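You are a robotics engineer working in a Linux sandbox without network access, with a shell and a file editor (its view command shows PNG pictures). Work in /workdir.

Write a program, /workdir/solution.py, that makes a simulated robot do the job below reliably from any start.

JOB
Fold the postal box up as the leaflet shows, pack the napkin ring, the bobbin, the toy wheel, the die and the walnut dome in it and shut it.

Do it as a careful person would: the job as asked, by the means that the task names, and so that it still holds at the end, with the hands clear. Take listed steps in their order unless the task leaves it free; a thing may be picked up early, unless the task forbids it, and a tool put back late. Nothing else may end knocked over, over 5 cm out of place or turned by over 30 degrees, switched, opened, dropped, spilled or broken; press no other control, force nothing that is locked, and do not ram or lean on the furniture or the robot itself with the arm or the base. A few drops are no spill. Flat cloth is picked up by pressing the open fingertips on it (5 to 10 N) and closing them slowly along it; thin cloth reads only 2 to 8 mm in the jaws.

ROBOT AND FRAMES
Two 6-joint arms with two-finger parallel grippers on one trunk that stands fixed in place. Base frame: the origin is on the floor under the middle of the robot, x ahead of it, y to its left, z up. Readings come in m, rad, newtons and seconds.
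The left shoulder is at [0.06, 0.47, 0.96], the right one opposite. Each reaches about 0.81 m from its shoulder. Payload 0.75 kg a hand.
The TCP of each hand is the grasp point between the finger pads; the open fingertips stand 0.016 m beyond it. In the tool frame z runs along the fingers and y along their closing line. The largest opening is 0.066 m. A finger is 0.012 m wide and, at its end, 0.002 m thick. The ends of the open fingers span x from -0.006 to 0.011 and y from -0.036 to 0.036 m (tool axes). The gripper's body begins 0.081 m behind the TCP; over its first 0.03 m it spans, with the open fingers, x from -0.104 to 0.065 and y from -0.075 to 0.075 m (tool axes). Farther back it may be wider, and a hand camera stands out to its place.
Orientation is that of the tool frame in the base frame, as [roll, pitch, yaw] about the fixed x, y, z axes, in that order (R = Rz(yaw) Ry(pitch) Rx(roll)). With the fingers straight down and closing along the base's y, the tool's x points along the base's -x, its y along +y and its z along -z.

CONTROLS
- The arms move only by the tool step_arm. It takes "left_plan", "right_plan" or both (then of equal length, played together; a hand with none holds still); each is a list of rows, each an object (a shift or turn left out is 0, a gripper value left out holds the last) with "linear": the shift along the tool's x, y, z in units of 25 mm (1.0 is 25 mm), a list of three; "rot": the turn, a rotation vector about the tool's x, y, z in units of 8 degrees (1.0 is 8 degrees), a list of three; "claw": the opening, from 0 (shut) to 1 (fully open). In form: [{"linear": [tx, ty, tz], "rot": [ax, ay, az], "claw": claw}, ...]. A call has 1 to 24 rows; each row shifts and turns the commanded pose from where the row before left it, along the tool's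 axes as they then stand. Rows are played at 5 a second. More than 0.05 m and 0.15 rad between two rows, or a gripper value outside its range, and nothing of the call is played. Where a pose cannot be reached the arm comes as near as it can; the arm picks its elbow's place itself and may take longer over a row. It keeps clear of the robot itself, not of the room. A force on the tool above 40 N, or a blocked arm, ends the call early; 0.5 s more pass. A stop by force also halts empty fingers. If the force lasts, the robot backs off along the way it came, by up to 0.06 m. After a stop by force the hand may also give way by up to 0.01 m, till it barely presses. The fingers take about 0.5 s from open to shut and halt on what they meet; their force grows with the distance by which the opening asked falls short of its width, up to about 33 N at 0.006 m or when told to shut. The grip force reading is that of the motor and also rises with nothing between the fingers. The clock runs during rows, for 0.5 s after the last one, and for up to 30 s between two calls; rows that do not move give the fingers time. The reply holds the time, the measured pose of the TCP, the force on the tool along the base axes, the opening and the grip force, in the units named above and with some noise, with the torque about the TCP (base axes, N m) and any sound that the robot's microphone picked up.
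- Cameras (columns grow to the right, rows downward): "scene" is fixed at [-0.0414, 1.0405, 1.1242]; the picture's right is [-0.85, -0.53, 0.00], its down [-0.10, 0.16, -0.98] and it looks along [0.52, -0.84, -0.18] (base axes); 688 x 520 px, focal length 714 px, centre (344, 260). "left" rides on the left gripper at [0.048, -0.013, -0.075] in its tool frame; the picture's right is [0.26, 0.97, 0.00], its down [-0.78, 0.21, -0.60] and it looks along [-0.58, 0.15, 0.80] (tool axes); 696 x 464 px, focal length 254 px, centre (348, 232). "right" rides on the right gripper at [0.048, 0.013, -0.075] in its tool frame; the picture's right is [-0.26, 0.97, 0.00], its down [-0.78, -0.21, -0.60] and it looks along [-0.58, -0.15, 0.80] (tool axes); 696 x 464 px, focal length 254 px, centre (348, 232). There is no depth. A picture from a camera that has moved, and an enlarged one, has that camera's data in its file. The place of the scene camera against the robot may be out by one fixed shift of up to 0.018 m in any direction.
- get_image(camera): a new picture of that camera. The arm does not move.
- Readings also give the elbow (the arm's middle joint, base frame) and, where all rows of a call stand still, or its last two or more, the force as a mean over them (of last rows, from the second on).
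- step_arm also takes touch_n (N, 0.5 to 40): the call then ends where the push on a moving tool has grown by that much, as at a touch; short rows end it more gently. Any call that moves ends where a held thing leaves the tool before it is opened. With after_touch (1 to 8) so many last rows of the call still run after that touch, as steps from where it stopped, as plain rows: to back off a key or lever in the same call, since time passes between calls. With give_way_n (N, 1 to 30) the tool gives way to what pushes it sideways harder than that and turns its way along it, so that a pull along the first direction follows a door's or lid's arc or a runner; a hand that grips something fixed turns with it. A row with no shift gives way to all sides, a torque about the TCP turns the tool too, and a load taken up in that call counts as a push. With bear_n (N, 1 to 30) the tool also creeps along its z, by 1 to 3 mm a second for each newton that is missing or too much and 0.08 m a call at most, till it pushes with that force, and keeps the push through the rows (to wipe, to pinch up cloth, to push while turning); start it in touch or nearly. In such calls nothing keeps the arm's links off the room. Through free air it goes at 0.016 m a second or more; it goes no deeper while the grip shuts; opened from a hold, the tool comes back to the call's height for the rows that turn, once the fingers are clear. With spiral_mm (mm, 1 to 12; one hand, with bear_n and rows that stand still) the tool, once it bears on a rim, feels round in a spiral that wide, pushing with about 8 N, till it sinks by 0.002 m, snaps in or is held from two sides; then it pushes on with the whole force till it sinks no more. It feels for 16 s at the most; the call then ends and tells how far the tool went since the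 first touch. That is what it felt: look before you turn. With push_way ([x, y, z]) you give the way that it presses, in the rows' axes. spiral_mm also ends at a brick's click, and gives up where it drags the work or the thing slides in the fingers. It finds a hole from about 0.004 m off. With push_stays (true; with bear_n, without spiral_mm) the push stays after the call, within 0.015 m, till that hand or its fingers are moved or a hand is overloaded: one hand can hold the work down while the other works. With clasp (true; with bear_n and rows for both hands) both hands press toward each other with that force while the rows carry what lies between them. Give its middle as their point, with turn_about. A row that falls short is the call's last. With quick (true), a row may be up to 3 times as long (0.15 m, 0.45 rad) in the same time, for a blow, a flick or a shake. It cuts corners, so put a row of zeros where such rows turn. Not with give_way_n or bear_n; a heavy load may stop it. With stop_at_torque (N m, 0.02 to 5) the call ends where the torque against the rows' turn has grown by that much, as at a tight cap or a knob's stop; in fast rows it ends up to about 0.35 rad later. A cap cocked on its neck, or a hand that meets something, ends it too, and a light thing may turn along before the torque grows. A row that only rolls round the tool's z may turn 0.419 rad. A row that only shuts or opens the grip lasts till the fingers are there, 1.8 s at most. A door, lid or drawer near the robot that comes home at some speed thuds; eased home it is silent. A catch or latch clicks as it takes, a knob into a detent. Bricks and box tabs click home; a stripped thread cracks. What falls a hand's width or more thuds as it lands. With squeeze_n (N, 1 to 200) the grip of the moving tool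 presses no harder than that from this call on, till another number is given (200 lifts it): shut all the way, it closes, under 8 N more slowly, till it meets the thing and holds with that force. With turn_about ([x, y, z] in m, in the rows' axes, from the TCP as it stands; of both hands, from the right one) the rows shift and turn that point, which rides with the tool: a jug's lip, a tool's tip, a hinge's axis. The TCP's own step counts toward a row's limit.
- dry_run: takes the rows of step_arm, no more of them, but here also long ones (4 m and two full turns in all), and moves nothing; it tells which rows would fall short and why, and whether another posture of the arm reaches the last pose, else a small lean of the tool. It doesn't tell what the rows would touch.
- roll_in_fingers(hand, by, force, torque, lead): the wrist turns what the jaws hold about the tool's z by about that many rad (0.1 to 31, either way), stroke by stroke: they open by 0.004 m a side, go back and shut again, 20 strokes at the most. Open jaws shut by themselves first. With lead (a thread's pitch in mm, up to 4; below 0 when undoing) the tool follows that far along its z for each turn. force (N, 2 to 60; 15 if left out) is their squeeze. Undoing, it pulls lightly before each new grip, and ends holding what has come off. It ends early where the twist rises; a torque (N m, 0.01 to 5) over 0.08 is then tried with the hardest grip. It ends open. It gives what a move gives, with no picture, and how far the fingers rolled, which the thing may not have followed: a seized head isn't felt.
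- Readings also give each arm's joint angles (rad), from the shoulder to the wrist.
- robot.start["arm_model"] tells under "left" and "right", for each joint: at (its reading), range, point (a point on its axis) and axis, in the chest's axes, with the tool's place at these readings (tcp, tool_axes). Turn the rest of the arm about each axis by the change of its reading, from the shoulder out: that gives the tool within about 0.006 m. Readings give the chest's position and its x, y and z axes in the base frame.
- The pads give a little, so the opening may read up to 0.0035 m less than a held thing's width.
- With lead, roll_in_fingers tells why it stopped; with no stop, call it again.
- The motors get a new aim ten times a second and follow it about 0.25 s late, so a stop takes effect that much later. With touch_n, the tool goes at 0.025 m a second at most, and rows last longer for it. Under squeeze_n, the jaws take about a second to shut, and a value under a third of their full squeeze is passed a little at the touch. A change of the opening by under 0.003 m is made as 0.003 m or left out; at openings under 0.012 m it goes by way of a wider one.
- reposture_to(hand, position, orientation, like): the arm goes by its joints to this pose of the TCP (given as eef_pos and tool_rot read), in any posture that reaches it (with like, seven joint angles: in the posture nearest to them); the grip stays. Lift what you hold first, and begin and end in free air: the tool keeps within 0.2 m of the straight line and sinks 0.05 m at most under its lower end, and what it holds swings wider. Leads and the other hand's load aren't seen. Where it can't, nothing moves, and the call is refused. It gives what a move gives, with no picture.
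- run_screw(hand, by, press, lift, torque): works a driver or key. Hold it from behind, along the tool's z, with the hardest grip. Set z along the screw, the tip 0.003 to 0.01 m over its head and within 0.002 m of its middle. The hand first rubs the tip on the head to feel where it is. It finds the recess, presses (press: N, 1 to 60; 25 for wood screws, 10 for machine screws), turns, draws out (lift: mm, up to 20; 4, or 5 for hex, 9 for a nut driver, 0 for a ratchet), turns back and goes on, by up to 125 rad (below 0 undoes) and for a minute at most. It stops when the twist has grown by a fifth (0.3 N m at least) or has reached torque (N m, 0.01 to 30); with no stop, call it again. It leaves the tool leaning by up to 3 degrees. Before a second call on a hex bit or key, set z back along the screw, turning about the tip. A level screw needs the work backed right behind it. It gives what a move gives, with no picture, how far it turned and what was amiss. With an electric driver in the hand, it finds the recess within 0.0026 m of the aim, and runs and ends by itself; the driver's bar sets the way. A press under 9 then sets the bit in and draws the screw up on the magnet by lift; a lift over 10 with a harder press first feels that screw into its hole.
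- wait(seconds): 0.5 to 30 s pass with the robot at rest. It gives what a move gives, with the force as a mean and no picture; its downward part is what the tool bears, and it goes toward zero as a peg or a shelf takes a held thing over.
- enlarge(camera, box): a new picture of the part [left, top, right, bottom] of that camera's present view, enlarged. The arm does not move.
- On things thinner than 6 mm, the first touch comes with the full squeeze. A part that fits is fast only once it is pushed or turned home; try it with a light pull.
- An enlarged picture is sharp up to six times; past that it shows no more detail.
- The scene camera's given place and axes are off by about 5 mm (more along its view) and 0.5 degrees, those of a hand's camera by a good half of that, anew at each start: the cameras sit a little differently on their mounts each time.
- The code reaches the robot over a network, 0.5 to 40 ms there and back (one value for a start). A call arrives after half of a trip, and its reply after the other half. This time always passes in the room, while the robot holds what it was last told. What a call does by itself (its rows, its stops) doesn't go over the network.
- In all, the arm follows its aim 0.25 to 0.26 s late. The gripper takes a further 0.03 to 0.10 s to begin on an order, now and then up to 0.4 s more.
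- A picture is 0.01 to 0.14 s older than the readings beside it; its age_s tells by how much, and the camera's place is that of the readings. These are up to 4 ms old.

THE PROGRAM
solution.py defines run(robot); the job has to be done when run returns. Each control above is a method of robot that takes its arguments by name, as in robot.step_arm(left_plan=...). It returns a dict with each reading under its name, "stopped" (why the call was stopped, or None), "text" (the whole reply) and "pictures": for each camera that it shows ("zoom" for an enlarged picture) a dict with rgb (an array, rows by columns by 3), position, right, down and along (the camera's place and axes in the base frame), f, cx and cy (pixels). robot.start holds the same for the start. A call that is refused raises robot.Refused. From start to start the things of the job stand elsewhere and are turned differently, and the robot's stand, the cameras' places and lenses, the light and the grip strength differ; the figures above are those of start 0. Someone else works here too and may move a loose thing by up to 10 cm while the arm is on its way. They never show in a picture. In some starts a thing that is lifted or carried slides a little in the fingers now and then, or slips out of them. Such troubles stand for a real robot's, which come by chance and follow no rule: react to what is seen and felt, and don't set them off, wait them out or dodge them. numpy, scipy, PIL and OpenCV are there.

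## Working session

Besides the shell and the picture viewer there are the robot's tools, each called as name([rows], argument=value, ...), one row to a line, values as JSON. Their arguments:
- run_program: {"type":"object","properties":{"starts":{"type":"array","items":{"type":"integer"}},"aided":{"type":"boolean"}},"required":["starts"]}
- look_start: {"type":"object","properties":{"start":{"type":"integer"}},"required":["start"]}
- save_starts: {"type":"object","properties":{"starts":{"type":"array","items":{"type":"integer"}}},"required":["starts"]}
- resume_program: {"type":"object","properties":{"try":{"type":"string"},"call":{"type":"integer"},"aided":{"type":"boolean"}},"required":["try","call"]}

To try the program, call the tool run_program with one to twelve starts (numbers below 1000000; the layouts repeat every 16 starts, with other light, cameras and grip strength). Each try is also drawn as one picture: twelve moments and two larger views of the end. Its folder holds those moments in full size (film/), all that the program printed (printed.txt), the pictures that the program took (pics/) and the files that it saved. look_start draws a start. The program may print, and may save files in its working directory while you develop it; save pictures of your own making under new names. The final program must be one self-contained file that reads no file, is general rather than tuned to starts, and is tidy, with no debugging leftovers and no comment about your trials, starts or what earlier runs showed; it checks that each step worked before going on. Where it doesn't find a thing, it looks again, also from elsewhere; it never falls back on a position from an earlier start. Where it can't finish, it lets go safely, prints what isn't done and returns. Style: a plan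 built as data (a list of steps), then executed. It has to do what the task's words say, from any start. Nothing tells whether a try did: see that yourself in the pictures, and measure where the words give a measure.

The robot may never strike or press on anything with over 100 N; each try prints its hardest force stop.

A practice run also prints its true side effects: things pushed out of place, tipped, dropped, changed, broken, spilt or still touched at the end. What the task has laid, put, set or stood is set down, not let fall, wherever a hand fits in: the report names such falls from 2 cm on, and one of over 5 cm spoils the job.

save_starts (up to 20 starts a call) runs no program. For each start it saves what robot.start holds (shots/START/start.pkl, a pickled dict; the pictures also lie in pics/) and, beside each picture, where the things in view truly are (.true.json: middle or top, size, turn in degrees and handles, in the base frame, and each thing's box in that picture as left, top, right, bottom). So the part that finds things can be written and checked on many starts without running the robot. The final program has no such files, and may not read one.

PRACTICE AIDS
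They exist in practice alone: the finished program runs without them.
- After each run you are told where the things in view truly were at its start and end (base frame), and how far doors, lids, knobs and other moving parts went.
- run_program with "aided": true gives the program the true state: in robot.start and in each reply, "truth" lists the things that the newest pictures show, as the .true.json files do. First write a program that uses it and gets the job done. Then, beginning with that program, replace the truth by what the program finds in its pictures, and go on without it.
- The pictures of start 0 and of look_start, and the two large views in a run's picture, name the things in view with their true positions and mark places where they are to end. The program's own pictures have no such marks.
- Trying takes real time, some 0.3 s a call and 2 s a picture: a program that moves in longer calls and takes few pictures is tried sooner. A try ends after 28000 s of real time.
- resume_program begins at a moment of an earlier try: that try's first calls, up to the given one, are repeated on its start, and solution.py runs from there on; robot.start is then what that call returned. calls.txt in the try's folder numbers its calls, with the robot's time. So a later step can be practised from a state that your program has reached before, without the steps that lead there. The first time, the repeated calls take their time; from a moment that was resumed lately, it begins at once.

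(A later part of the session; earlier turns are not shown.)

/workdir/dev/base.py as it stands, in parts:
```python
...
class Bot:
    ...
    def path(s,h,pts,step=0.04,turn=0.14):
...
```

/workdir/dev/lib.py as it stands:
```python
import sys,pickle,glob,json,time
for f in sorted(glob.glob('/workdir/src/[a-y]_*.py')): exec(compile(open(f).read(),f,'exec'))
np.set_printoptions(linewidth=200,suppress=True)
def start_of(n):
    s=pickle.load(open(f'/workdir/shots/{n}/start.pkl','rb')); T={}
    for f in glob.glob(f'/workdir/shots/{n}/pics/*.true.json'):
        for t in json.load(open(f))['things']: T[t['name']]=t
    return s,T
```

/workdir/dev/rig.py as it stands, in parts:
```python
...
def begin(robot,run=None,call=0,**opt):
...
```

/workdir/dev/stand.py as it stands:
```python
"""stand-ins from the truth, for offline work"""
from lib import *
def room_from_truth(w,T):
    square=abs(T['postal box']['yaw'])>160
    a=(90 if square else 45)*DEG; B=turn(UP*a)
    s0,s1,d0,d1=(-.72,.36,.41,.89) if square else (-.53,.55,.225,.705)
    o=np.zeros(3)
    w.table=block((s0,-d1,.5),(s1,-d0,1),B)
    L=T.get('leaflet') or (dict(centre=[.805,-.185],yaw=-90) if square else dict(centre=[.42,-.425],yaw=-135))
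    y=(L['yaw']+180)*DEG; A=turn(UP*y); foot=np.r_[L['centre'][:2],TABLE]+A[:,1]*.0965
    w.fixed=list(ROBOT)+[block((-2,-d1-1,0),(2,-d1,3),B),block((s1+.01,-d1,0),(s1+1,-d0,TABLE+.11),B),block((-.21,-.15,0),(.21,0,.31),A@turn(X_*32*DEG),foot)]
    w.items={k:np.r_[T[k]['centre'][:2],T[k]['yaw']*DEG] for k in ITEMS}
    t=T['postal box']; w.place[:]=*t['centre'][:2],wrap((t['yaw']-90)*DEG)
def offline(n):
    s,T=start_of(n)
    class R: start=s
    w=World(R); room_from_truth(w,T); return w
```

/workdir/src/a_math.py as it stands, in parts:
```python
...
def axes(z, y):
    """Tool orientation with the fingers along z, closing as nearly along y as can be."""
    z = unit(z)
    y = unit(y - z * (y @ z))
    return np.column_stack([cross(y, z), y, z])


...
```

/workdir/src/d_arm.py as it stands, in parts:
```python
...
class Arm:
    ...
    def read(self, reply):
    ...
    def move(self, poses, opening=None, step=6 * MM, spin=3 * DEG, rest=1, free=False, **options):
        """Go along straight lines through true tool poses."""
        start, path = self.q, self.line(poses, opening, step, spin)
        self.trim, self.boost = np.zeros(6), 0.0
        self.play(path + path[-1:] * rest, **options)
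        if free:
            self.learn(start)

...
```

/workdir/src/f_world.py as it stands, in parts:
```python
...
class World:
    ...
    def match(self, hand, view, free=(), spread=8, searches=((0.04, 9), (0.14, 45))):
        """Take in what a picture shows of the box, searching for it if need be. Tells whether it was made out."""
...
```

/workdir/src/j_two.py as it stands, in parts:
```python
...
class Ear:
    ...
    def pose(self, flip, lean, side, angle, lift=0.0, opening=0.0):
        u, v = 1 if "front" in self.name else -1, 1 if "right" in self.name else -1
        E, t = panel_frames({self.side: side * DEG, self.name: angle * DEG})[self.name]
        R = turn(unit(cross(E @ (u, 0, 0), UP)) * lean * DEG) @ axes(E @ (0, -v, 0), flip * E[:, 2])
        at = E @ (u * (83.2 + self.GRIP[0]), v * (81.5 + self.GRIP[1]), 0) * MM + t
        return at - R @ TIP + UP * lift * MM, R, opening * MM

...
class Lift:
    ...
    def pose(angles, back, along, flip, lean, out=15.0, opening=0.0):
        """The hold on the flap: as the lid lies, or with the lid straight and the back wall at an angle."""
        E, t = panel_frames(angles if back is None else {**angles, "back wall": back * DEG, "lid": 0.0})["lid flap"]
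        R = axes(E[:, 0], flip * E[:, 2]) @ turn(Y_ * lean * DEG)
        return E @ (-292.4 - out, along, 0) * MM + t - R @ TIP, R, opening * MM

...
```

```bash
cd /workdir; awk '/MARK 704/,/MARK 740/' runs/091_start2/out.txt | sed -E 's/  +/ /g' | cut -c1-190 | tail -22; echo; for n in 1 2 4 6; do grep -B7 -A3 -E "Trying to (turn|fold the inner wall to 16)" runs/091_start$n/out.txt | grep -Ev "items|MARK" | sed -E 's/  +/ /g' | cut -c1-170; echo; done
```

```text
MARK 704 1351s 865s [19] fold the lid flap to 50 degrees
MARK 704 1351s 865s [20] lift the lid
 route from [0.339 0.316] 47 -> [0.37 0.329] 47 right cost 0.40 score 0.86 {'grip': (-25, 1, 12), 'top': 50} 
 T 709 {wall top: 84}
 709 look: no fit
 715 drag: l tips [ 21.3 -15.8 2.5] [-34. -15.3 2.7] lag [1.3 1.5 0.1] F [-4. 10. 13.] w 55.3/56.0 sq 0
 T 718 {box: (0.494, 0.027, 48.0, 0)}
 doubt 0.7 718 look l n 143 good 0.98 dx [-4.2 5.8 -0.1] err [ 6.5 -6.8] -0.7 
 route from [0.373 0.334] 47 -> here right cost 0.40 score 0.71 {'grip': (-25, 1, 12), 'top': 50} 
 721 look l n 79 good 0.82 dx [-0.7 -0.9 -0.4] err [ 6.4 -6. ] -0.8 
 727 pin: l tips [-22.4 2.1 1.2] [-24. -0.6 2.5] lag [-1.8 -0.8 1.4] F [ 1. 1. 18.] w 3.4/4.0 sq 0
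 728 look r n 142 good 0.99 dx [1.3 0.7 0. ] err [ 6.1 -6.7] -0.7 {'lid flap': (47, 43)}
 731 grip: r tips [-299.9 -25.8 12.3] [-301.2 -25.8 11.1] lag [-1.9 0.8 -0.2] F [-6. -1. 8.] w 1.8/0.0 sq 32
 732 lid 30: r tips [-269.3 -23.4 114.7] [-271.3 -23.4 114.3] lag [ 2.2 -1.4 3.2] F [ 4. 1. -5.] w 2.0/0.0 sq 32
 733 lid 50: r tips [-218.3 -23.7 167.1] [-220.3 -23.7 167.4] lag [ 2.2 -1. 5.4] F [-1. 1. -7.] w 2.0/0.0 sq 32
 734 lid 17: r tips [-289.7 -23.6 73.4] [-291.5 -23.6 72.5] lag [ 0.6 -1.2 0.9] F [-0. -1. 1.] w 2.0/0.0 sq 32
 T 740 {inner wall: 95, right back ear: 80, box: (0.49, 0.028, 47.0, 0)}
 doubt 5.1 740 look r n 271 good 0.98 dx [-2.5 -5. 0.2] err [10. -6.3] -0.3 {'back wall': (4, None), 'lid': (8, None), 'lid flap': (44, 43)}
MARK 740 1410s 899s [21] raise the back wall

 208 look l n 74 good 0.91 UNSOUND dx [-1.4 -2.1 0.2] err [0.5 2.3] -0.5 {'right side': (85, None), 'right front ear': (-9, -8)}
 211 grip: l tips [117.7 91.5 23.2] [118.1 89.3 23.4] lag [ 0.8 -0.9 0.1] F [1. 1. 9.] w 2.2/0.0 sq 24
 213 over: l tips [54.4 69.5 26. ] [53.5 72. 25.7] lag [-5.2 2.3 -0.1] F [ 1. -10. -2.] w 2.6/0.0 sq 24
 T 219 {right front ear: 81}
 doubt 10.8 219 look l n 161 good 0.81 dx [-4.1 0.9 0.6] err [1.9 2.5] -0.1 {'right side': (87, None), 'right front ear': (80, 81)}
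 route from [0.166 0.316] 34 -> here right cost 0.10 score 1.13 {'grip': [1, 10]} 
Trying to turn the left front ear in: the right arm fell short.
 T 234 {left side: 86, right side: 85}
 doubt 2.6 234 look r n 242 good 0.91 dx [-1.5 -0.1 0.2] err [3.1 3.5] -0.2 {'left side': (86, 86), 'left front ear': (-13, -15)}
 236 look r n 103 good 1.00 dx [-0.2 -0.8 -0. ] err [3.1 3.9] -0.2 
--
 doubt 5.8 312 look r n 167 good 0.97 dx [-2.6 -0.7 0.1] err [2.6 3.8] -0.1 {'right side': (85, None), 'right back ear': (81, 81)}
 route from [0.266 0.304] 40 -> here right cost 0.10 score 1.21 {'grip': [1, 10]} 
 315 look l n 79 good 1.00 dx [1.6 0.9 0.1] err [2.2 2.8] -0.2 
 320 pin: l tips [160.5 55.6 0.3] [157.1 55.7 0.3] lag [ 1.2 -0.6 1.2] F [-1. 3. 22.] w 3.4/4.0 sq 0
 321 look r n 154 good 0.83 dx [0.6 0.2 0.3] err [2. 3.5] 0.7 {'left side': (86, 86), 'left back ear': (8, -15)}
 324 grip: r tips [-119.6 -92.6 33.6] [-119.6 -92.8 33.6] lag [ 0.7 14.5 -9.3] F [-11. -10. 21.] w 0.2/0.0 sq 23
Trying to turn the left back ear in: the ear is not in the fingers.
 T 334 {left back ear: -12, left side: 69, box: (0.388, -0.006, 41.0, 0)}
 doubt 3.7 334 look r n 170 good 0.92 dx [ -7.2 -25. 0. ] err [1.9 1.9] -0.2 {'left side': (70, 69), 'left back ear': (-11, -12)}
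 336 look r n 75 good 0.99 dx [-0.5 -1.4 0.1] err [1.4 2.8] -0.1 

 T 256 {back wall: 0, box: (0.349, -0.063, 45.0, 0)}
 doubt 1.0 256 look r n 136 good 0.82 dx [ 0.3 2.5 -0.2] err [ 5.3 -3.8] -0.8 
 route from [0.208 0.295] 44 -> here right cost 0.10 score 0.50 {'grip': [1, 10]} 
 261 look l n 56 good 0.62 UNSOUND dx [-1.2 -0.5 0.1] err [ 5.6 -2.9] -0.8 
 266 pin: l tips [161.2 57.4 2.6] [159.1 53.8 3.5] lag [-0.1 -0.6 -0.6] F [-1. 8. 23.] w 4.3/4.0 sq 0
 267 look r n 66 good 0.92 dx [-1.1 1.2 0.3] err [ 5.4 -1.5] -1.0 {'left side': (87, 86), 'left front ear': (11, -16)}
 270 grip: r tips [125.4 -81.1 39.6] [125.4 -81.1 39.6] lag [ -6.3 5.1 -15.3] F [ 1. -1. 12.] w 0.0/0.0 sq 25
Trying to turn the left front ear in: the ear is not in the fingers.
 T 280 {left front ear: -14}
 doubt 4.4 280 look r n 151 good 0.95 dx [-0.4 0.2 0.2] err [ 6.7 -2.2] -0.4 {'left side': (87, 86), 'left front ear': (-15, -14)}
 282 look r n 202 good 0.85 dx [-0. -0.5 0. ] err [ 6.5 -1.8] -0.4 

 304 look l n 88 good 0.93 dx [ 1.8 -0.2 -0.1] err [2.1 0.1] 0.4 {'right side': (86, 84), 'right back ear': (-11, -11)}
 307 grip: l tips [-118. 89.5 23.8] [-117.7 91.4 23.6] lag [-0.7 -0.2 -0.2] F [-1. -2. 5.] w 1.9/0.0 sq 26
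 309 over: l tips [-50.4 72.1 26.3] [-51.3 69.6 26.5] lag [ 2.2 1.9 -0.7] F [-4. -7. -2.] w 2.7/0.0 sq 27
 T 315 {right side: 85, right back ear: 80}
 doubt 10.1 315 look l n 136 good 0.96 dx [ 1.6 -0.9 0.3] err [ 2.5 -0.3] -0.1 {'right side': (86, 85), 'right back ear': (81, 80)}
 route from [0.256 0.309] 44 -> here right cost 0.00 score 1.30 {'grip': [1, 0]} 
Trying to turn the left back ear in: the right arm fell short.
 doubt 3.3 329 look r n 193 good 0.86 dx [-1.8 -1.2 0.4] err [3.1 1.9] -0.1 {'left side': (98, 83), 'left back ear': (-14, -12)}
 331 look r n 251 good 0.96 dx [ 1.7 0.5 -0.2] err [2.6 0.9] -0.3 

 route from [0.179 0.305] 42 -> here right cost 0.00 score 0.67 {'grip': [1, 0]} 
 T 246 {left side: 84}
 246 look l n 70 good 1.00 dx [-0.8 -0.8 -1.3] err [ 0.4 -0.6] -0.0 
 252 pin: l tips [159.2 57.4 3. ] [160.6 54.8 3. ] lag [ 0.1 -1. 0.3] F [-0. 6. 22.] w 2.9/4.0 sq 0
 253 look r n 66 good 0.91 dx [0.8 0.2 0.4] err [-0.1 -0.9] -0.1 {'left side': (86, 84), 'left front ear': (9, -13)}
 256 grip: r tips [135.3 -81.7 34. ] [135.3 -81.7 34. ] lag [-15.7 4.1 -9.8] F [ 5. -2. 7.] w 0.0/0.0 sq 25
Trying to turn the left front ear in: the ear is not in the fingers.
 T 266 {left front ear: -10, front wall: 1, wall top: 1, left side: 85, back wall: 0}
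 doubt 3.5 266 look r n 180 good 0.91 dx [ 2. -0.7 -0.1] err [-0.2 -0.1] 0.1 {'left side': (85, 85), 'left front ear': (-9, -10)}
 268 look r n 80 good 1.00 dx [-0.3 -0.9 0.1] err [-0.4 0.4] 0.1 
--
 345 look r n 138 good 0.86 dx [ 0.4 -1.2 0.5] err [-0.7 -0.5] 0.4 {'left side': (84, 83), 'left back ear': (7, -13)}
 348 grip: r tips [-119.4 -77.5 15.9] [-119.7 -79.2 15.7] lag [ 0.4 -1.4 8.6] F [1. 0. 2.] w 1.8/0.0 sq 33
 350 over: r tips [-50.1 -65.1 19.1] [-51.9 -61.2 19.4] lag [ 1.8 -10. 6.7] F [4. 3. 2.] w 4.3/0.0 sq 33
 T 357 {left back ear: 76}
 doubt 5.9 357 look r n 162 good 0.91 dx [ 0.1 -4. 0.2] err [-1.4 -0.9] 0.0 {'left side': (81, None), 'left back ear': (78, 76)}
 route from [0.283 0.296] 43 -> here left cost 0.21 score 1.09 {'most': 39} (1, -10)
Trying to fold the inner wall to 16 degrees: the right arm fell short.
 T 365 {left side: 80}
 doubt 11.4 365 look l n 182 good 0.98 dx [ 1.8 -0.4 -0.4] err [-2.6 -1.6] 0.2 {'wall top': (1, 0), 'inner wall': (2, 0)}
 370 look r n 149 good 0.99 dx [-0.7 -0.7 0.4] err [-2.4 -1.1] 0.1 
```

```bash
cd /workdir; cat dev/lg.py dev/gap.py; python dev/lg.py 091_start1 220 226; python dev/gap.py 091_start1 220 226; python dev/lg.py 091_start4 316 321; python dev/gap.py 091_start4 316 321; python dev/lg.py 091_start6 357 361;  python dev/gap.py 091_start6 357 361; cat src/e_space.py
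```

```text
import sys,pickle,glob; sys.path.insert(0,'/workdir/dev')
from lib import *
L=pickle.load(open(glob.glob(f'/workdir/runs/{sys.argv[1]}*/log.pkl')[0],'rb')); a,b=map(int,sys.argv[2:4])
np.set_printoptions(linewidth=200,suppress=True)
for e in L:
    if a<=e['n']<=b and (len(sys.argv)<5 or e['h'][0]==sys.argv[4]):
        h=e['h']; q=np.array(e['r'][h+'_joint angles'])[JOINTS]
        print(e['n'],h[0],e['by'][:6],e['rows'],'q',q.round(2),'miss',((e['goal']-q)*1e3).round().astype(int),'aim-q',((e['aim']-q)*1e3).round().astype(int),'s',e['sense'].round().astype(int),'b',(e['bias']*1e3).round().astype(int)[:3],'F',np.round(e['r'][h+'_force']).astype(int))
import sys; sys.path.insert(0,'/workdir/dev')
from lib import *
L=pickle.load(open(glob.glob(f'/workdir/runs/{sys.argv[1]}*/log.pkl')[0],'rb')); a,b=map(int,sys.argv[2:4]); Q={};W={}
for e in L:
    h=e['h']; Q[h]=np.array(e['r'][h+'_joint angles'])[JOINTS]; W[h]=e['r'][h+'_grip_width']; o=HANDS[h=='left']
    if a<=e['n']<=b and o in Q:
        op,oR,_=forward(o,Q[o]); hs=hand_solids(op,oR,W[o]); ls=[block(x-.035,x+.035) for x in link_points(o,Q[o],op,oR)]
        p,R,_=forward(h,Q[h]); mine=np.vstack([placed(BODY,p,R),fingers_at(p,R,W[h])]); ml=link_points(h,Q[h],p,R)
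        print(e['n'],h[0],p.round(3),'hand-hand',round(distance(mine,hs).min()/MM),'hand-link',round(distance(mine,ls).min()/MM),'link-hand',round((distance(ml,hs).min()-.035)/MM),'deck',round(distance(mine,ROBOT).min()/MM),'table',round((placed(BODY,p,R)[:,2].min()-TABLE)/MM))
220 l swing 19 q [0.78 0.92 0.85 0.28 1.3  1.48] miss [-4 -2  7  0 -3  5] aim-q [ -5 -10  -1 -18  -5   9] s [-1  1  1 -1 -1  1] b [  1 -28 -15] F [ 0 -1  2]
221 l swing 6 q [0.76 0.94 0.89 0.27 1.25 1.84] miss [-3 -1 -5  2  8  5] aim-q [ -4  -9 -13 -18   6   9] s [-1  1  1 -1 -1  1] b [  1 -28 -15] F [ 2 -2  2]
222 r swing 19 q [ 0.91  0.22  2.22  0.28  1.01 -2.44] miss [ -91  -94 -249  -98   15 1064] aim-q [ -96  -92 -262 -103   27 1073] s [-1  1 -1 -1  1  1] b [ -3 -18  -5] F [ 4  2 -2]
223 r swing 19 q [ 0.96  0.24  2.12  0.34  1.   -2.09] miss [-269  410 -846 -299    5 2128] aim-q [-275  412 -858 -304    6 2136] s [-1  1 -1 -1 -1  1] b [ -3 -18  -5] F [ 0 -3  1]
224 r swing 5 q [ 0.96  0.24  2.12  0.34  1.   -2.09] miss [-271  497 -876 -301    0 2128] aim-q [-277  498 -888 -306    1 2136] s [-1  1 -1 -1 -1  1] b [ -3 -18  -5] F [-1 -2  1]
225 r move 2 q [ 0.96  0.23  2.1   0.33  1.02 -2.07] miss [ 2  5 16  1 -9 -7] aim-q [ -3 -33   4  -3   3   1] s [-1 -1 -1 -1  1  1] b [ -3 -18  -5] F [ 1  1 -2]
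226 r let_go 2 q [ 0.96  0.22  2.1   0.33  1.02 -2.07] miss [ 2  7 16  1 -9 -7] aim-q [ -3 -31   4  -3   3   1] s [-1 -1 -1 -1  1  1] b [ -3 -18  -5] F [ 0  1 -2]
220 l [0.44  0.022 0.844] hand-hand 145 hand-link 162 link-hand 170 deck 199 table 161
221 l [0.446 0.031 0.822] hand-hand 153 hand-link 164 link-hand 178 deck 196 table 140
222 r [ 0.185 -0.233  0.826] hand-hand 198 hand-link 196 link-hand 245 deck -6 table 129
223 r [ 0.188 -0.189  0.835] hand-hand 164 hand-link 172 link-hand 222 deck -8 table 140
224 r [ 0.188 -0.187  0.835] hand-hand 163 hand-link 172 link-hand 222 deck -8 table 140
225 r [ 0.192 -0.183  0.844] hand-hand 162 hand-link 169 link-hand 222 deck -4 table 150
226 r [ 0.192 -0.183  0.845] hand-hand 162 hand-link 169 link-hand 222 deck -4 table 151
316 l swing 19 q [ 0.7   0.75  0.99  0.07  1.3  -0.04] miss [-2 -8 10 -2 -2 -5] aim-q [ -4 -59  26   2 -16  -8] s [-1 -1  1 -1 -1 -1] b [  1 -32   9] F [ 7 -7  0]
317 l swing 5 q [ 0.69  0.86  1.01  0.06  1.28 -0.07] miss [ 1  8 -8  1 12  0] aim-q [ 0 -4  8  5 -2 -2] s [-1  1  1 -1 -1 -1] b [  1 -32   9] F [ 2 -2  2]
318 r swing 20 q [ 0.68  0.28  1.9   0.26  1.   -0.97] miss [-19 -78  93   2  -2 -23] aim-q [-16 -63  79 -17  -1  -5] s [ 1  1 -1 -1 -1  1] b [ 1 -5 -7] F [-2 -2  1]
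319 r swing 13 q [ 0.71  0.52  1.65  0.13  0.99 -0.05] miss [-19 -75 112   8 -22 -31] aim-q [-16 -59  98 -11 -20 -14] s [ 1  1 -1 -1 -1  1] b [ 1 -5 -7] F [-1 -2  1]
320 r move 2 q [ 0.71  0.52  1.63  0.11  1.01 -0.04] miss [ -2 -10  17  13 -12 -13] aim-q [  1 -34   3  -6   0   5] s [ 1 -1 -1 -1  1  1] b [ 1 -5 -7] F [-1  0 -2]
321 r let_go 2 q [ 0.71  0.52  1.63  0.11  1.01 -0.04] miss [ -2 -10  17  13 -14 -13] aim-q [  1 -34   3  -6  -2   5] s [ 1 -1 -1 -1  1  1] b [ 1 -5 -7] F [-1  0 -2]
316 l [0.484 0.097 0.888] hand-hand 291 hand-link 272 link-hand 345 deck 232 table 212
317 l [0.477 0.11  0.824] hand-hand 295 hand-link 274 link-hand 344 deck 232 table 152
318 r [ 0.329 -0.198  0.863] hand-hand 147 hand-link 174 link-hand 230 deck 97 table 177
319 r [ 0.387 -0.163  0.823] hand-hand 92 hand-link 153 link-hand 163 deck 143 table 146
320 r [ 0.389 -0.163  0.827] hand-hand 93 hand-link 151 link-hand 160 deck 146 table 151
321 r [ 0.389 -0.163  0.827] hand-hand 93 hand-link 151 link-hand 160 deck 145 table 151
358 r swing 19 q [ 0.04 -0.47  1.99 -0.01  1.63  0.02] miss [ -16   39 -108  -32   60   -6] aim-q [-13 -26 -56 -23  76 -23] s [-1 -1  1  1  1 -1] b [  4 -45  45] F [4 0 2]
359 r swing 2 q [ 0.03 -0.48  1.99 -0.    1.63 -0.  ] miss [ -17   39 -107  -32   58   -1] aim-q [-14 -26 -55 -24  75 -18] s [-1 -1  1  1  1 -1] b [  4 -45  45] F [3 0 2]
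360 l move 3 q [ 0.55  0.65  1.33 -0.03  1.12 -0.3 ] miss [-1  0 10 -5 -1  0] aim-q [ -1 -44  -2   9  -2  -2] s [-1 -1 -1  1  1 -1] b [  2 -24  -5] F [ 0  0 -3]
361 l let_go 2 q [ 0.55  0.65  1.33 -0.03  1.13 -0.3 ] miss [-1  0 10 -5 -3  0] aim-q [ -1 -44  -2   9  -4  -2] s [-1 -1 -1  1  1 -1] b [  2 -24  -5] F [ 1  1 -3]
358 r [ 0.276 -0.463  1.071] hand-hand 408 hand-link 558 link-hand 472 deck 124 table 402
359 r [ 0.274 -0.464  1.071] hand-hand 406 hand-link 558 link-hand 475 deck 125 table 403
360 l [0.499 0.208 0.844] hand-hand 475 hand-link 524 link-hand 553 deck 241 table 172
361 l [0.499 0.208 0.844] hand-hand 475 hand-link 524 link-hand 553 deck 241 table 172


# ---------------------------------------------------------------- room for the arms
# A solid is (centre, axes, half sizes, radius of its upright corners).

HAND_BLOCKS = [((-20, 20), (-75, 75), (88, 125)),               # x, y and distance from the fingertips, mm: rail,
               ((20, 65), (-25, 25), (88, 125)),                # hand camera,
               ((-75, -20), (-35, 35), (100, 130)),             # bracket,
               ((-120, -75), (-30, 30), (110, 155)),            # its end
               ((-35, 35), (-35, 35), (125, 216))]              # and wrist


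def block(low, high, R=np.eye(3), origin=np.zeros(3), corner=0.0):
    low, high = np.array(low, float), np.array(high, float)
    return origin + R @ (low + high) / 2, R, np.abs(high - low) / 2, corner


def hand_points(step):
    grids = [np.meshgrid(*[np.linspace(a, b, int(np.ceil((b - a) / step)) + 1) for a, b in spans])
             for spans in HAND_BLOCKS]
    return (np.vstack([np.stack(g, -1).reshape(-1, 3) for g in grids]) * [1, 1, -1] + [0, 0, 16]) * MM


BODY, CORNERS = hand_points(22), hand_points(76)
FINGERS = np.array([(x, s * y, 16 - h) for s in (1, -1) for h in range(0, 89, 8)
                    for x in (max(-21, -2 - 0.36 * h), 2.7, min(18, 7.6 + 0.2 * h))
                    for y in (0.1 * h + 0.01, min(25, 2.7 + 0.43 * h))]) * MM
FINGER_CORNERS = [72 * s + 6 * h + k for s in (0, 1) for h in (0, 2, 4, 6, 8, 11) for k in (1, 5)]
ROBOT = [block((-0.3, -0.61, 0.78), (0.183, 0.61, 0.846))]
ROBOT += [block((-0.03, y - 0.09, 0.84), (0.15, y + 0.09, 0.93), corner=0.09) for y in (0.47, -0.47)]


def placed(pts, p, R):
    """Points of the tool frame at each of many tool poses."""
    return p[..., None, :] + pts @ np.swapaxes(R, -1, -2)


def fingers_at(p, R, opening):
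    return placed(FINGERS + np.sign(FINGERS) * Y_ * np.asarray(opening)[..., None, None] / 2, p, R)


def distance(pts, solids):
    """How far each point is from the nearest solid; below 0 inside one."""
    flat = np.ascontiguousarray(pts.reshape(-1, 3).T, "f4")
    least = np.ones(flat.shape[1], "f4")
    for centre, R, half, corner in solids:
        edge = np.float32(half - [corner, corner, 0])[:, None]
        x, y, z = np.abs(np.float32(R.T) @ flat - np.float32(centre @ R)[:, None]) - edge
        across = np.maximum(x, y)
        if corner:
            across = np.hypot(np.maximum(x, 0), np.maximum(y, 0)) + np.minimum(across, 0) - corner
        least = np.minimum(least, np.maximum(across, z))
    return least.reshape(pts.shape[:-1])


def hand_solids(p, R, opening):
    fingers = ((-21, 18), (-opening / MM / 2 - 22, opening / MM / 2 + 22), (30, 88))
    tips = ((-12, 13), (-opening / MM / 2 - 12, opening / MM / 2 + 12), (0, 30))
    return [block(*((np.array(spans).T * [1, 1, -1] + [0, 0, 16]) * MM), R, p)
            for spans in [*HAND_BLOCKS, fingers, tips]]


def panel_solids(angles, thick, skip=()):
    """The panels that stand off the table, in the box frame."""
    solids = []
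    for name, (R, t) in panel_frames(angles).items():
        poly = PANELS[name]["poly"]
        if name not in skip and (poly @ R[2, :2] + t[2]).max() > 6 * MM:
            solids.append(block((*poly.min(0), -thick), (*poly.max(0), thick), R, t))
    return solids


def link_points(hand, q, p, R):
    """Points along the middle of the forearm and the upper arm."""
    waist, lift = q[..., 0] * (-1 if hand == "left" else 1), q[..., 1]
    out = 0.06 * np.cos(lift) + 0.3 * np.sin(lift)
    elbow = np.stack([out * np.cos(waist), out * np.sin(waist), 0.3 * np.cos(lift) - 0.06 * np.sin(lift)], -1)
    wrist = p - 0.2 * R[..., 2] - shoulder(hand)
    pts = [elbow + (wrist - elbow) * t for t in np.linspace(0, 1, 7)] + [elbow * 0.8, elbow * 0.6]
    return shoulder(hand) + np.stack(pts, -2)


def joint_margin(q):
    """How far a run of postures stays from the joints' ends and from where the arm is straight, rad."""
    low, high = np.array([-2.9, -1.6, 0.42, -2.9, 0.22, -2.95]), np.array([2.9, 1.15, 2.9, 2.9, 2.1, 2.95])
    margin = (np.minimum(q - low, high - q) * [1, 2, 1, 1, 1, 1]).min((-1, -2))
    leap = np.abs(np.diff(q, axis=-2)).max((-1, -2), initial=0)
    return np.where(leap < 2.2, np.nan_to_num(margin, nan=-1), -1)


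def tool_at(at, along, closing, finger=0, opening=0.0):
    """The pose (p, R, opening) that puts a fingertip, or the point between the tips, at a place."""
    R = axes(np.array(along, float), np.array(closing, float))
    return np.array(at, float) - R @ (TIP + Y_ * finger * opening / 2), R, opening


def level(angle):
    return np.array([np.cos(angle), np.sin(angle), 0.0])


def leaning(angle, towards):
    """The direction of the fingers when the hand leans by an angle towards a level direction."""
    return -UP * np.cos(angle) - towards * np.sin(angle)


def raised(pose, by):
    return (pose[0] + UP * by, *pose[1:])


class Way:
    """One way to do a step: the poses that the hand passes (box frame), its cost and its own figures."""

    def __init__(self, poses, cost, support=(), **figures):
        self.cost = cost
        self.support = np.array(support, float).reshape(-1, 3)  # points that need the table under them
        self.p, self.R, self.opening = (np.array(part) for part in zip(*poses))
        self.role = None                                        # which hand it is for: "left", "front" and so on
        self.helpers = []                                       # for each task of the other hand: its ways, and which suit
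        self.body = placed(BODY, self.p, self.R)
        self.fingers = fingers_at(self.p, self.R, self.opening)
        self.outline = np.vstack([*placed(CORNERS, self.p, self.R), *self.fingers[:, FINGER_CORNERS]])
        self.last = np.vstack([self.body[-1, ::3], self.fingers[-1, FINGER_CORNERS]])
        self.__dict__.update(figures)

    def pose(self, k):
        return self.p[k], self.R[k], self.opening[k]

    def room(self, solids, for_fingers=()):
        """The least gap of the hand's body to the table and to solids, and of its fingers to others."""
        return min(self.body[..., 2].min() - 8 * MM, distance(self.body, solids).min(),
                   distance(self.fingers, for_fingers).min())

    def held_by(self, role, holders, during=slice(None), allowed=True):
        """Give the other hand a task, to be done in one of those ways that these poses keep clear of."""
        mine = [solid for k in np.arange(len(self.p))[during] for solid in hand_solids(*self.pose(k))]
        theirs = np.array([holder.last for holder in holders])
        near = cKDTree(self.p[during] - 0.1 * self.R[during, :, 2]).query(theirs[:, ::4])[0].min(1) < 0.19
        near[near] = distance(theirs[near], mine).min(1, initial=1) < 12 * MM
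        self.role, self.helpers = role, [*self.helpers, (holders, np.flatnonzero(~near & allowed))]
        return self
```

```bash
cd /workdir; python dev/lg.py 091_start4 285 318 r | cut -c1-150; python dev/gap.py 091_start4 298 312 | cut -c1-120;  python dev/lg.py 091_start6 333 358 r | cut -c1-150; python dev/gap.py 091_start6 333 348 | cut -c1-120
```

```text
285 r press 1 q [0.94 0.66 1.64 0.   0.86 1.78] miss [ 2 -4  3  2 -3  3] aim-q [ 4 28  3 -4  1  8] s [ 0  0  0  0 -1  1] b [ 2 -1 -8] F [-2 -3 11]
286 r press 6 q [0.92 0.76 1.44 0.01 0.96 1.73] miss [-4 -8 11 -5 -7  7] aim-q [ -7  37   0 -13   0   8] s [-1  1 -1  0  1 -1] b [ 2 -1 -8] F [-9 -7 1
287 r press 5 q [0.89 0.85 1.26 0.01 1.05 1.7 ] miss [-3 -5  4 -3 -1  2] aim-q [ -8  40   1 -14   0   4] s [-1  1 -1  0  1 -1] b [ 2 -1 -8] F [-9 -6 1
288 r move 8 q [0.89 0.72 1.22 0.01 1.23 1.7 ] miss [ 1 -6  9 -1 -8  2] aim-q [  5 -27  -6  -8   9   5] s [ 1 -1 -1  1  1  0] b [ 2 -1 -8] F [-1  0 -3
289 r swing 7 q [0.61 0.52 1.46 0.47 1.05 1.36] miss [ 0 -3 -1 -5 -6 10] aim-q [  0 -24  -1 -11   1   8] s [-1 -1  1  1 -1 -1] b [ 2 -1 -8] F [5 3 0]
291 r swing 20 q [ 0.64  0.32  1.72  0.49  1.06 -0.04] miss [  1  -1   7  -3 -10  -2] aim-q [  6 -23   5 -13   1   4] s [ 1 -1  1  1  1 -1] b [  3  -2
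292 r swing 20 q [ 0.67  0.22  2.04  0.53  1.08 -1.75] miss [ 3  4  1 -2 -4  4] aim-q [  7 -18  -1 -12   7  10] s [ 1 -1  1  1  1 -1] b [  3  -2 -10] 
293 r swing 13 q [ 0.69  0.3   2.18  0.54  1.08 -2.52] miss [-2 -2  3  1 -1  9] aim-q [ 2 16  0 -9 11 15] s [ 1  1  1  1  1 -1] b [  3  -2 -10] F [0 0
296 r swing 3 q [ 0.69  0.3   2.18  0.54  1.08 -2.52] miss [-2 -3  1  1 -2  6] aim-q [ 1 14 -1 -8  8 20] s [ 1  1  1  1  1 -1] b [ 2 -3 -9] F [ 0 -1  
298 r move 6 q [ 0.69  0.46  2.18  0.59  0.95 -2.6 ] miss [-1 -5  4  3 -4 -5] aim-q [ 2 11 -3 -7 -5 13] s [ 1  1  0  1 -1 -1] b [ 1 -4 -9] F [-2 -2  2
299 r move 2 q [ 0.69  0.46  2.18  0.6   0.93 -2.61] miss [-1  0  4 -5  8 -2] aim-q [  2  14  -4 -14   3  12] s [ 1  1  0  1 -1 -1] b [ 1 -6 -8] F [-1
300 r move 2 q [ 0.69  0.49  2.17  0.6   0.92 -2.63] miss [-1 -4 11  3 -2  3] aim-q [  2  11  -3 -10   0  14] s [ 1  1 -1  1 -1 -1] b [ 1 -5 -7] F [-2
301 r press 1 q [ 0.69  0.49  2.17  0.6   0.92 -2.64] miss [-1 -4 11  3 -1 10] aim-q [  2  13   3 -18  -5  21] s [ 1  0  0  1 -1 -1] b [ 1 -5 -7] F [-
302 r press 1 q [ 0.69  0.49  2.17  0.6   0.92 -2.63] miss [-1 -6 11  3  1  5] aim-q [  2  28  11 -22  -8  22] s [ 1  0  0  1 -1 -1] b [ 1 -5 -7] F [ 
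303 r press 1 q [ 0.69  0.49  2.17  0.6   0.92 -2.63] miss [-1 -6 11  3  3  3] aim-q [  1  34  19 -21  -8  22] s [ 1  0  0  1 -1 -1] b [ 1 -5 -7] F [ 
313 r move 8 q [ 0.63  0.18  2.34  0.52  1.06 -2.57] miss [-33 -70  83 -16   6 -16] aim-q [-34 -94  83 -35  18  -5] s [-1 -1  1 -1  1 -1] b [ 1 -5 -7]
318 r swing 20 q [ 0.68  0.28  1.9   0.26  1.   -0.97] miss [-19 -78  93   2  -2 -23] aim-q [-16 -63  79 -17  -1  -5] s [ 1  1 -1 -1 -1  1] b [ 1 -5 -
298 r [ 0.209 -0.23   0.773] hand-hand 40 hand-link 111 link-hand 101 deck 16 table 57
299 r [ 0.212 -0.227  0.77 ] hand-hand 37 hand-link 110 link-hand 101 deck 18 table 56
300 r [ 0.212 -0.228  0.763] hand-hand 38 hand-link 113 link-hand 101 deck 19 table 48
301 r [ 0.212 -0.227  0.763] hand-hand 38 hand-link 112 link-hand 101 deck 18 table 48
302 r [ 0.212 -0.228  0.762] hand-hand 37 hand-link 113 link-hand 101 deck 18 table 48
303 r [ 0.212 -0.227  0.762] hand-hand 37 hand-link 113 link-hand 101 deck 18 table 48
305 l [ 0.252 -0.052  0.804] hand-hand 55 hand-link 93 link-hand 105 deck 31 table 121
306 l [ 0.252 -0.054  0.786] hand-hand 49 hand-link 93 link-hand 105 deck 19 table 102
307 l [ 0.252 -0.053  0.785] hand-hand 49 hand-link 93 link-hand 105 deck 19 table 101
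308 l [ 0.318 -0.031  0.785] hand-hand 65 hand-link 118 link-hand 106 deck 50 table 103
309 l [ 0.314 -0.018  0.785] hand-hand 79 hand-link 126 link-hand 105 deck 45 table 104
310 l [ 0.307 -0.057  0.786] hand-hand 48 hand-link 84 link-hand 104 deck 46 table 102
311 l [ 0.309 -0.058  0.786] hand-hand 48 hand-link 83 link-hand 105 deck 47 table 102
312 l [ 0.308 -0.057  0.83 ] hand-hand 48 hand-link 83 link-hand 104 deck 51 table 147
335 r swing 19 q [ 0.77  0.33  1.77  0.18  1.11 -0.93] miss [ -6 -19  13  16   1 -20] aim-q [ -8 -44  18 -13  46  11] s [-1  1 -1 -1  1  1] b [  0 -45
336 r swing 14 q [ 0.75  0.68  1.36  0.06  1.27 -0.01] miss [ -4 -26  40  18 -23 -30] aim-q [ -7 -51  46 -10  22   0] s [-1  1 -1 -1  1  1] b [  0 -45
346 r move 5 q [0.75 0.72 1.4  0.1  1.21 0.04] miss [ -1 -22  21  -1  -7  -1] aim-q [ -5 -47  64  -9  10   5] s [ 0  1  1  1 -1  1] b [ -3 -45  36] F 
347 r move 5 q [0.75 0.76 1.41 0.09 1.16 0.04] miss [ -1 -26  15   4  -5  -7] aim-q [ -6 -51  67  -5   8  -7] s [ 0  1  1  1 -1 -1] b [ -4 -45  45] F 
348 r do 2 q [0.75 0.76 1.41 0.1  1.16 0.04] miss [ -3 -27  15  -1  -3   2] aim-q [ -8 -52  67 -10  10   2] s [ 0  1  1  1 -1 -1] b [ -4 -45  45] F [-
349 r move 19 q [0.75 0.74 1.45 0.25 0.84 2.23] miss [ -9 -26  14  -2   3  26] aim-q [-12 -91  66 -16  14  28] s [ 1 -1  1 -1 -1  1] b [ -4 -45  45] F
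350 r move 3 q [0.77 0.73 1.46 0.18 0.81 2.57] miss [-20 -21  12   1 -10 104] aim-q [-22 -86  64 -13   1 106] s [ 1 -1  1 -1 -1  1] b [ -4 -45  45] F 
351 r move 9 q [0.75 0.75 1.43 0.3  1.   1.39] miss [ -7 -27  22  -5 -11  -2] aim-q [-13 -52  60 -18  10  -6] s [-1  1 -1 -1  1 -1] b [ -4 -45  45] F 
352 r move 2 q [0.74 0.75 1.42 0.3  1.   1.39] miss [ -4 -31  24  -3 -13   1] aim-q [-10 -56  62 -16   8  -3] s [-1  1 -1 -1  1 -1] b [ -4 -45  45] F 
353 r move 6 q [0.74 0.66 1.42 0.28 1.08 1.42] miss [  0 -26   1  -6  10  12] aim-q [ -6 -91  39 -20  31  14] s [-1 -1 -1 -1  1  1] b [ -4 -45  45] F 
355 r swing 19 q [ 1.33  0.69  1.32 -0.8   1.44  2.03] miss [ 13 -20   5  19  -1 -14] aim-q [ 10 -45  43   5  19 -12] s [ 1  1 -1 -1  1  1] b [ -4 -45
356 r swing 2 q [ 1.33  0.7   1.31 -0.8   1.45  2.03] miss [ 13 -24  12  19  -5 -14] aim-q [ 10 -49  50   5  15 -12] s [ 1  1 -1 -1  1  1] b [ -4 -45 
358 r swing 19 q [ 0.04 -0.47  1.99 -0.01  1.63  0.02] miss [ -16   39 -108  -32   60   -6] aim-q [-13 -26 -56 -23  76 -23] s [-1 -1  1  1  1 -1] b [ 
333 l [0.457 0.091 0.909] hand-hand 260 hand-link 262 link-hand 322 deck 206 table 226
334 l [0.497 0.139 0.82 ] hand-hand 284 hand-link 259 link-hand 341 deck 239 table 148
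335 r [ 0.323 -0.167  0.876] hand-hand 139 hand-link 154 link-hand 194 deck 106 table 193
336 r [ 0.395 -0.144  0.821] hand-hand 78 hand-link 131 link-hand 107 deck 159 table 145
337 l [0.496 0.14  0.816] hand-hand 79 hand-link 119 link-hand 90 deck 238 table 144
339 l [0.492 0.144 0.763] hand-hand 87 hand-link 121 link-hand 88 deck 236 table 92
340 l [0.493 0.144 0.759] hand-hand 87 hand-link 121 link-hand 87 deck 237 table 88
341 l [0.497 0.141 0.757] hand-hand 86 hand-link 120 link-hand 86 deck 239 table 86
342 l [0.497 0.14  0.757] hand-hand 85 hand-link 120 link-hand 87 deck 240 table 86
343 l [0.497 0.14  0.756] hand-hand 85 hand-link 120 link-hand 86 deck 239 table 85
344 l [0.497 0.14  0.757] hand-hand 85 hand-link 120 link-hand 87 deck 240 table 86
346 r [ 0.389 -0.141  0.795] hand-hand 79 hand-link 139 link-hand 110 deck 154 table 116
347 r [ 0.387 -0.144  0.77 ] hand-hand 81 hand-link 141 link-hand 111 deck 153 table 92
348 r [ 0.386 -0.142  0.77 ] hand-hand 82 hand-link 139 link-hand 111 deck 152 table 91
```

```bash
cd /workdir; ls runs/091_start4 | grep -v "^p0\|^mark" ; sed -n '311,315p' runs/091_start4/calls.txt | cut -c1-400; grep -c . runs/091_start4/calls.txt; python dev/gap.py 091_start4 313 313; grep -rn "fell short\|could not reach\|as near" runs/0[0-4]*/printed.txt 2>/dev/null | cut -c1-260 | awk -F: '{print $3 $4 $5 $6}' | sort | uniq -c | sort -rn | head -8
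```

```text
calls.txt
film
film.png
log.pkl
out.txt
pics
pics.pkl
printed.txt
shots.pkl
solution.py
311 602.4 s step_arm
312 604.1 s step_arm
313 605.9 s step_arm
314 610.2 s step_arm
315 610.3 s get_image
583
313 r [ 0.188 -0.268  0.833] hand-hand 70 hand-link 143 link-hand 120 deck -6 table 119
```

```bash
cd /workdir; cp solution.py /tmp/sol_whole.py; cat > solution.py <<'E'
import sys; sys.path.insert(0,'/workdir/dev')
from rig import *
def run(robot):
    w,k=begin(robot); a=w.arms['right']
    R=axes(-UP,Y_)
    def say(r): print('   TEXT',[l for l in r['text'].split('\n') if not re.match('(left|right|chest|clock)',l)])
    old=w.robot.r.step_arm
    class Spy:
        def __getattr__(s,k): return getattr(robot,k)
        def step_arm(s,**o): r=old(**o); say(r); return r
    w.robot.r=Spy()
    for p in ((.33,-.15,.90),(.30,-.15,.80),(.24,-.15,.80),(.20,-.15,.80),(.26,-.15,.80),(.33,-.15,.90)):
        try: a.move([(np.array(p),R)],step=15*MM)
        except Failed as e: print(e)
        print(p,a.pose()[0].round(3),a.command[0].round(3))
E
```

```text
(no output)
```

run_program(starts=[0])

```text
start 0: the program ran to its end; ended at 12 s after 6 calls; force stops 0; side effects: none; picture: runs/092_start0/film.png
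truly, at the start (base frame, m): postal box middle [0.539, -0.195, 0.741], turned 179.0 degrees; napkin ring middle [0.47, 0.077, 0.754], turned -84.0 degrees; postal box inside top [0.539, -0.196, 0.743], turned 179.0 degrees; bobbin middle [0.589, 0.221, 0.756], turned -76.0 degrees; toy wheel middle [0.591, 0.071, 0.75], turned -118.0 degrees; die middle [0.695, 0.192, 0.755], turned -42.0 degrees; walnut dome middle [0.663, 0.124, 0.754], turned -111.0 degrees; postal box right front ear middle [0.438, -0.083, 0.741], turned to -0.0 degrees (shut 90.0, open 0.0); cross divider middle [0.328, 0.602, 0.771], turned -90.0 degrees; cross divider middle [0.28, 0.602, 0.771], turned -90.0 degrees; postal box right side middle [0.436, -0.193, 0.741], turned to 0.0 degrees (shut 90.0, open 0.0); cross divider middle [0.376, 0.602, 0.771], turned -90.0 degrees; small slotted board middle [0.328, 0.603, 0.749], turned -90.0 degrees; postal box front wall middle [0.541, -0.086, 0.741], turned to -0.0 degrees (shut 90.0, open 0.0); postal box wall top middle [0.541, -0.061, 0.741], turned to 0.0 degrees (shut 90.0, open 0.0); postal box inner wall middle [0.541, -0.037, 0.741], turned to 0.0 degrees (shut 90.0, open 0.0)
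truly, at the end (base frame, m): postal box middle [0.539, -0.195, 0.741], turned 179.0 degrees; napkin ring middle [0.47, 0.077, 0.754], turned -84.0 degrees; postal box inside top [0.539, -0.196, 0.743], turned 179.0 degrees; bobbin middle [0.589, 0.221, 0.756], turned -76.0 degrees; toy wheel middle [0.591, 0.071, 0.75], turned -118.0 degrees; die middle [0.695, 0.192, 0.755], turned -42.0 degrees; walnut dome middle [0.663, 0.124, 0.754], turned -111.0 degrees; postal box right side middle [0.436, -0.193, 0.741], turned to 0.0 degrees (shut 90.0, open 0.0); postal box right front ear middle [0.438, -0.083, 0.741], turned to -0.0 degrees (shut 90.0, open 0.0); postal box right back ear middle [0.434, -0.3, 0.741], turned to 0.0 degrees (shut 90.0, open 0.0); postal box front wall middle [0.541, -0.086, 0.741], turned to -0.0 degrees (shut 90.0, open 0.0); postal box wall top middle [0.541, -0.061, 0.741], turned to 0.0 degrees (shut 90.0, open 0.0); postal box inner wall middle [0.541, -0.037, 0.741], turned to 0.0 degrees (shut 90.0, open 0.0); postal box back wall middle [0.537, -0.303, 0.741], turned to -0.0 degrees (shut 90.0, open 0.0); cross divider middle [0.328, 0.602, 0.771], turned -90.0 degrees; cross divider middle [0.28, 0.602, 0.771], turned -90.0 degrees
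truly, parts that move: postal box right front ear turns from 90 (shut) to 0 (open) degrees: -0 at the start, -0 to -0 on the way, -0 at the end; postal box right side turns from 90 (shut) to 0 (open) degrees: 0 at the start, 0 to 0 on the way, 0 at the end; postal box front wall turns from 90 (shut) to 0 (open) degrees: -0 at the start, -0 to -0 on the way, -0 at the end; postal box wall top turns from 90 (shut) to 0 (open) degrees: 0 at the start, 0 to 0 on the way, 0 at the end; postal box inner wall turns from 90 (shut) to 0 (open) degrees: 0 at the start, 0 to 0 on the way, 0 at the end; postal box right back ear turns from 90 (shut) to 0 (open) degrees: 0 at the start, 0 to 0 on the way, 0 at the end; postal box back wall turns from 90 (shut) to 0 (open) degrees: -0 at the start, -0 to -0 on the way, -0 at the end; postal box right lid wing turns from 90 (shut) to 0 (open) degrees: 0 at the start, 0 to 0 on the way, 0 at the end
```

```bash
cd /workdir; cat runs/092*/out.txt | cut -c1-500
```

```text
   TEXT []
(0.33, -0.15, 0.9) [ 0.33  -0.15   0.904] [ 0.331 -0.15   0.914]
   TEXT []
(0.3, -0.15, 0.8) [ 0.299 -0.151  0.802] [ 0.298 -0.151  0.798]
   TEXT []
(0.24, -0.15, 0.8) [ 0.239 -0.15   0.804] [ 0.241 -0.146  0.813]
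   TEXT []
(0.2, -0.15, 0.8) [ 0.2   -0.15   0.804] [ 0.201 -0.146  0.812]
   TEXT []
(0.26, -0.15, 0.8) [ 0.258 -0.152  0.801] [ 0.261 -0.149  0.801]
   TEXT []
(0.33, -0.15, 0.9) [ 0.328 -0.152  0.902] [ 0.333 -0.148  0.918]
```

```bash
cd /workdir; python - <<'E'
s=open('solution.py').read()
s=s.replace("[l for l in r['text'].split('\\n') if not re.match('(left|right|chest|clock)',l)]","[l for l in r['text'].split('\\n') if not re.match('(left|right)_(eef|tool|force|wrist|grip|finger|joint|elbow|mean)|chest|clock',l)],[k for k in r if not k.startswith(('left_','right_'))]")
s=s.replace("(.20,-.15,.80),","(.20,-.15,.80),(.17,-.15,.80),(.15,-.15,.80),")
open('solution.py','w').write(s)
E
```

```text
(no output)
```

run_program(starts=[0])

```text
start 0: the program ran to its end; ended at 14 s after 8 calls; force stops 0; side effects: none; picture: runs/093_start0/film.png
truly, at the start (base frame, m): postal box middle [0.539, -0.195, 0.741], turned 179.0 degrees; napkin ring middle [0.47, 0.077, 0.754], turned -84.0 degrees; postal box inside top [0.539, -0.196, 0.743], turned 179.0 degrees; bobbin middle [0.589, 0.221, 0.756], turned -76.0 degrees; toy wheel middle [0.591, 0.071, 0.75], turned -118.0 degrees; die middle [0.695, 0.192, 0.755], turned -42.0 degrees; walnut dome middle [0.663, 0.124, 0.754], turned -111.0 degrees; postal box right front ear middle [0.438, -0.083, 0.741], turned to -0.0 degrees (shut 90.0, open 0.0); cross divider middle [0.328, 0.602, 0.771], turned -90.0 degrees; cross divider middle [0.28, 0.602, 0.771], turned -90.0 degrees; postal box right side middle [0.436, -0.193, 0.741], turned to 0.0 degrees (shut 90.0, open 0.0); cross divider middle [0.376, 0.602, 0.771], turned -90.0 degrees; small slotted board middle [0.328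, 0.603, 0.749], turned -90.0 degrees; postal box front wall middle [0.541, -0.086, 0.741], turned to -0.0 degrees (shut 90.0, open 0.0); postal box wall top middle [0.541, -0.061, 0.741], turned to 0.0 degrees (shut 90.0, open 0.0); postal box inner wall middle [0.541, -0.037, 0.741], turned to 0.0 degrees (shut 90.0, open 0.0)
truly, at the end (base frame, m): postal box middle [0.539, -0.195, 0.741], turned 179.0 degrees; napkin ring middle [0.47, 0.077, 0.754], turned -84.0 degrees; postal box inside top [0.539, -0.196, 0.743], turned 179.0 degrees; bobbin middle [0.589, 0.221, 0.756], turned -76.0 degrees; toy wheel middle [0.591, 0.071, 0.75], turned -118.0 degrees; die middle [0.695, 0.192, 0.755], turned -42.0 degrees; walnut dome middle [0.663, 0.124, 0.754], turned -111.0 degrees; postal box right side middle [0.436, -0.193, 0.741], turned to 0.0 degrees (shut 90.0, open 0.0); postal box right front ear middle [0.438, -0.083, 0.741], turned to -0.0 degrees (shut 90.0, open 0.0); postal box right back ear middle [0.434, -0.3, 0.741], turned to 0.0 degrees (shut 90.0, open 0.0); postal box front wall middle [0.541, -0.086, 0.741], turned to -0.0 degrees (shut 90.0, open 0.0); postal box wall top middle [0.541, -0.061, 0.741], turned to 0.0 degrees (shut 90.0, open 0.0); postal box inner wall middle [0.541, -0.037, 0.741], turned to 0.0 degrees (shut 90.0, open 0.0); postal box back wall middle [0.537, -0.303, 0.741], turned to -0.0 degrees (shut 90.0, open 0.0); postal box right lid wing middle [0.442, -0.407, 0.741], turned to 0.0 degrees (shut 90.0, open 0.0); cross divider middle [0.328, 0.602, 0.771], turned -90.0 degrees
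truly, parts that move: postal box right front ear turns from 90 (shut) to 0 (open) degrees: -0 at the start, -0 to -0 on the way, -0 at the end; postal box right side turns from 90 (shut) to 0 (open) degrees: 0 at the start, 0 to 0 on the way, 0 at the end; postal box front wall turns from 90 (shut) to 0 (open) degrees: -0 at the start, -0 to -0 on the way, -0 at the end; postal box wall top turns from 90 (shut) to 0 (open) degrees: 0 at the start, 0 to 0 on the way, 0 at the end; postal box inner wall turns from 90 (shut) to 0 (open) degrees: 0 at the start, 0 to 0 on the way, 0 at the end; postal box right back ear turns from 90 (shut) to 0 (open) degrees: 0 at the start, 0 to 0 on the way, 0 at the end; postal box back wall turns from 90 (shut) to 0 (open) degrees: -0 at the start, -0 to -0 on the way, -0 at the end; postal box right lid wing turns from 90 (shut) to 0 (open) degrees: 0 at the start, 0 to 0 on the way, 0 at the end
```

```bash
cd /workdir; cat runs/093*/out.txt | cut -c1-600
```

```text
   TEXT ["right joints allow a turn about the tool's z of: [2.094, -3.84]"] ['stopped', 'text', 'clock', "right joints allow a turn about the tool's z of", 'chest position', 'chest axes', 'pictures']
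(0.33, -0.15, 0.9) [ 0.33  -0.15   0.904] [ 0.331 -0.15   0.914]
   TEXT ["right joints allow a turn about the tool's z of: [2.094, -4.014]"] ['stopped', 'text', 'clock', "right joints allow a turn about the tool's z of", 'chest position', 'chest axes', 'pictures']
(0.3, -0.15, 0.8) [ 0.3   -0.151  0.802] [ 0.298 -0.151  0.798]
   TEXT ["right joints allow a turn about the tool's z of: [1.92, -4.014]"] ['stopped', 'text', 'clock', "right joints allow a turn about the tool's z of", 'chest position', 'chest axes', 'pictures']
(0.24, -0.15, 0.8) [ 0.239 -0.15   0.804] [ 0.241 -0.146  0.813]
   TEXT ["right joints allow a turn about the tool's z of: [0.0, 0.0]"] ['stopped', 'text', 'clock', "right joints allow a turn about the tool's z of", 'chest position', 'chest axes', 'pictures']
(0.2, -0.15, 0.8) [ 0.2   -0.15   0.804] [ 0.201 -0.146  0.812]
   TEXT ["right hand out of reach, approached as far as the arm can: row 1 (row 1: the arm would meet the robot's body; short by 0.004 m and 0.0 rad)", "right joints allow a turn about the tool's z of: [0.0, 0.0]"] ['stopped', 'text', 'clock', 'right hand out of reach, approached as far as the arm can', "right joints allow a turn about the tool's z of", 'chest position', 'chest axes', 'pictures']
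(0.17, -0.15, 0.8) [ 0.194 -0.15   0.805] [ 0.171 -0.146  0.812]
   TEXT ["right hand out of reach, approached as far as the arm can: row 1 (row 1: the arm would meet the robot's body; short by 0.01 m and 0.0 rad)", "right joints allow a turn about the tool's z of: [0.0, 0.0]"] ['stopped', 'text', 'clock', 'right hand out of reach, approached as far as the arm can', "right joints allow a turn about the tool's z of", 'chest position', 'chest axes', 'pictures']
(0.15, -0.15, 0.8) [ 0.194 -0.15   0.805] [ 0.15  -0.146  0.811]
   TEXT ["right joints allow a turn about the tool's z of: [2.094, -3.84]"] ['stopped', 'text', 'clock', "right joints allow a turn about the tool's z of", 'chest position', 'chest axes', 'pictures']
(0.26, -0.15, 0.8) [ 0.302 -0.151  0.801] [ 0.261 -0.149  0.801]
   TEXT ["right joints allow a turn about the tool's z of: [2.269, -3.84]"] ['stopped', 'text', 'clock', "right joints allow a turn about the tool's z of", 'chest position', 'chest axes', 'pictures']
(0.33, -0.15, 0.9) [ 0.372 -0.151  0.902] [ 0.333 -0.148  0.918]
```

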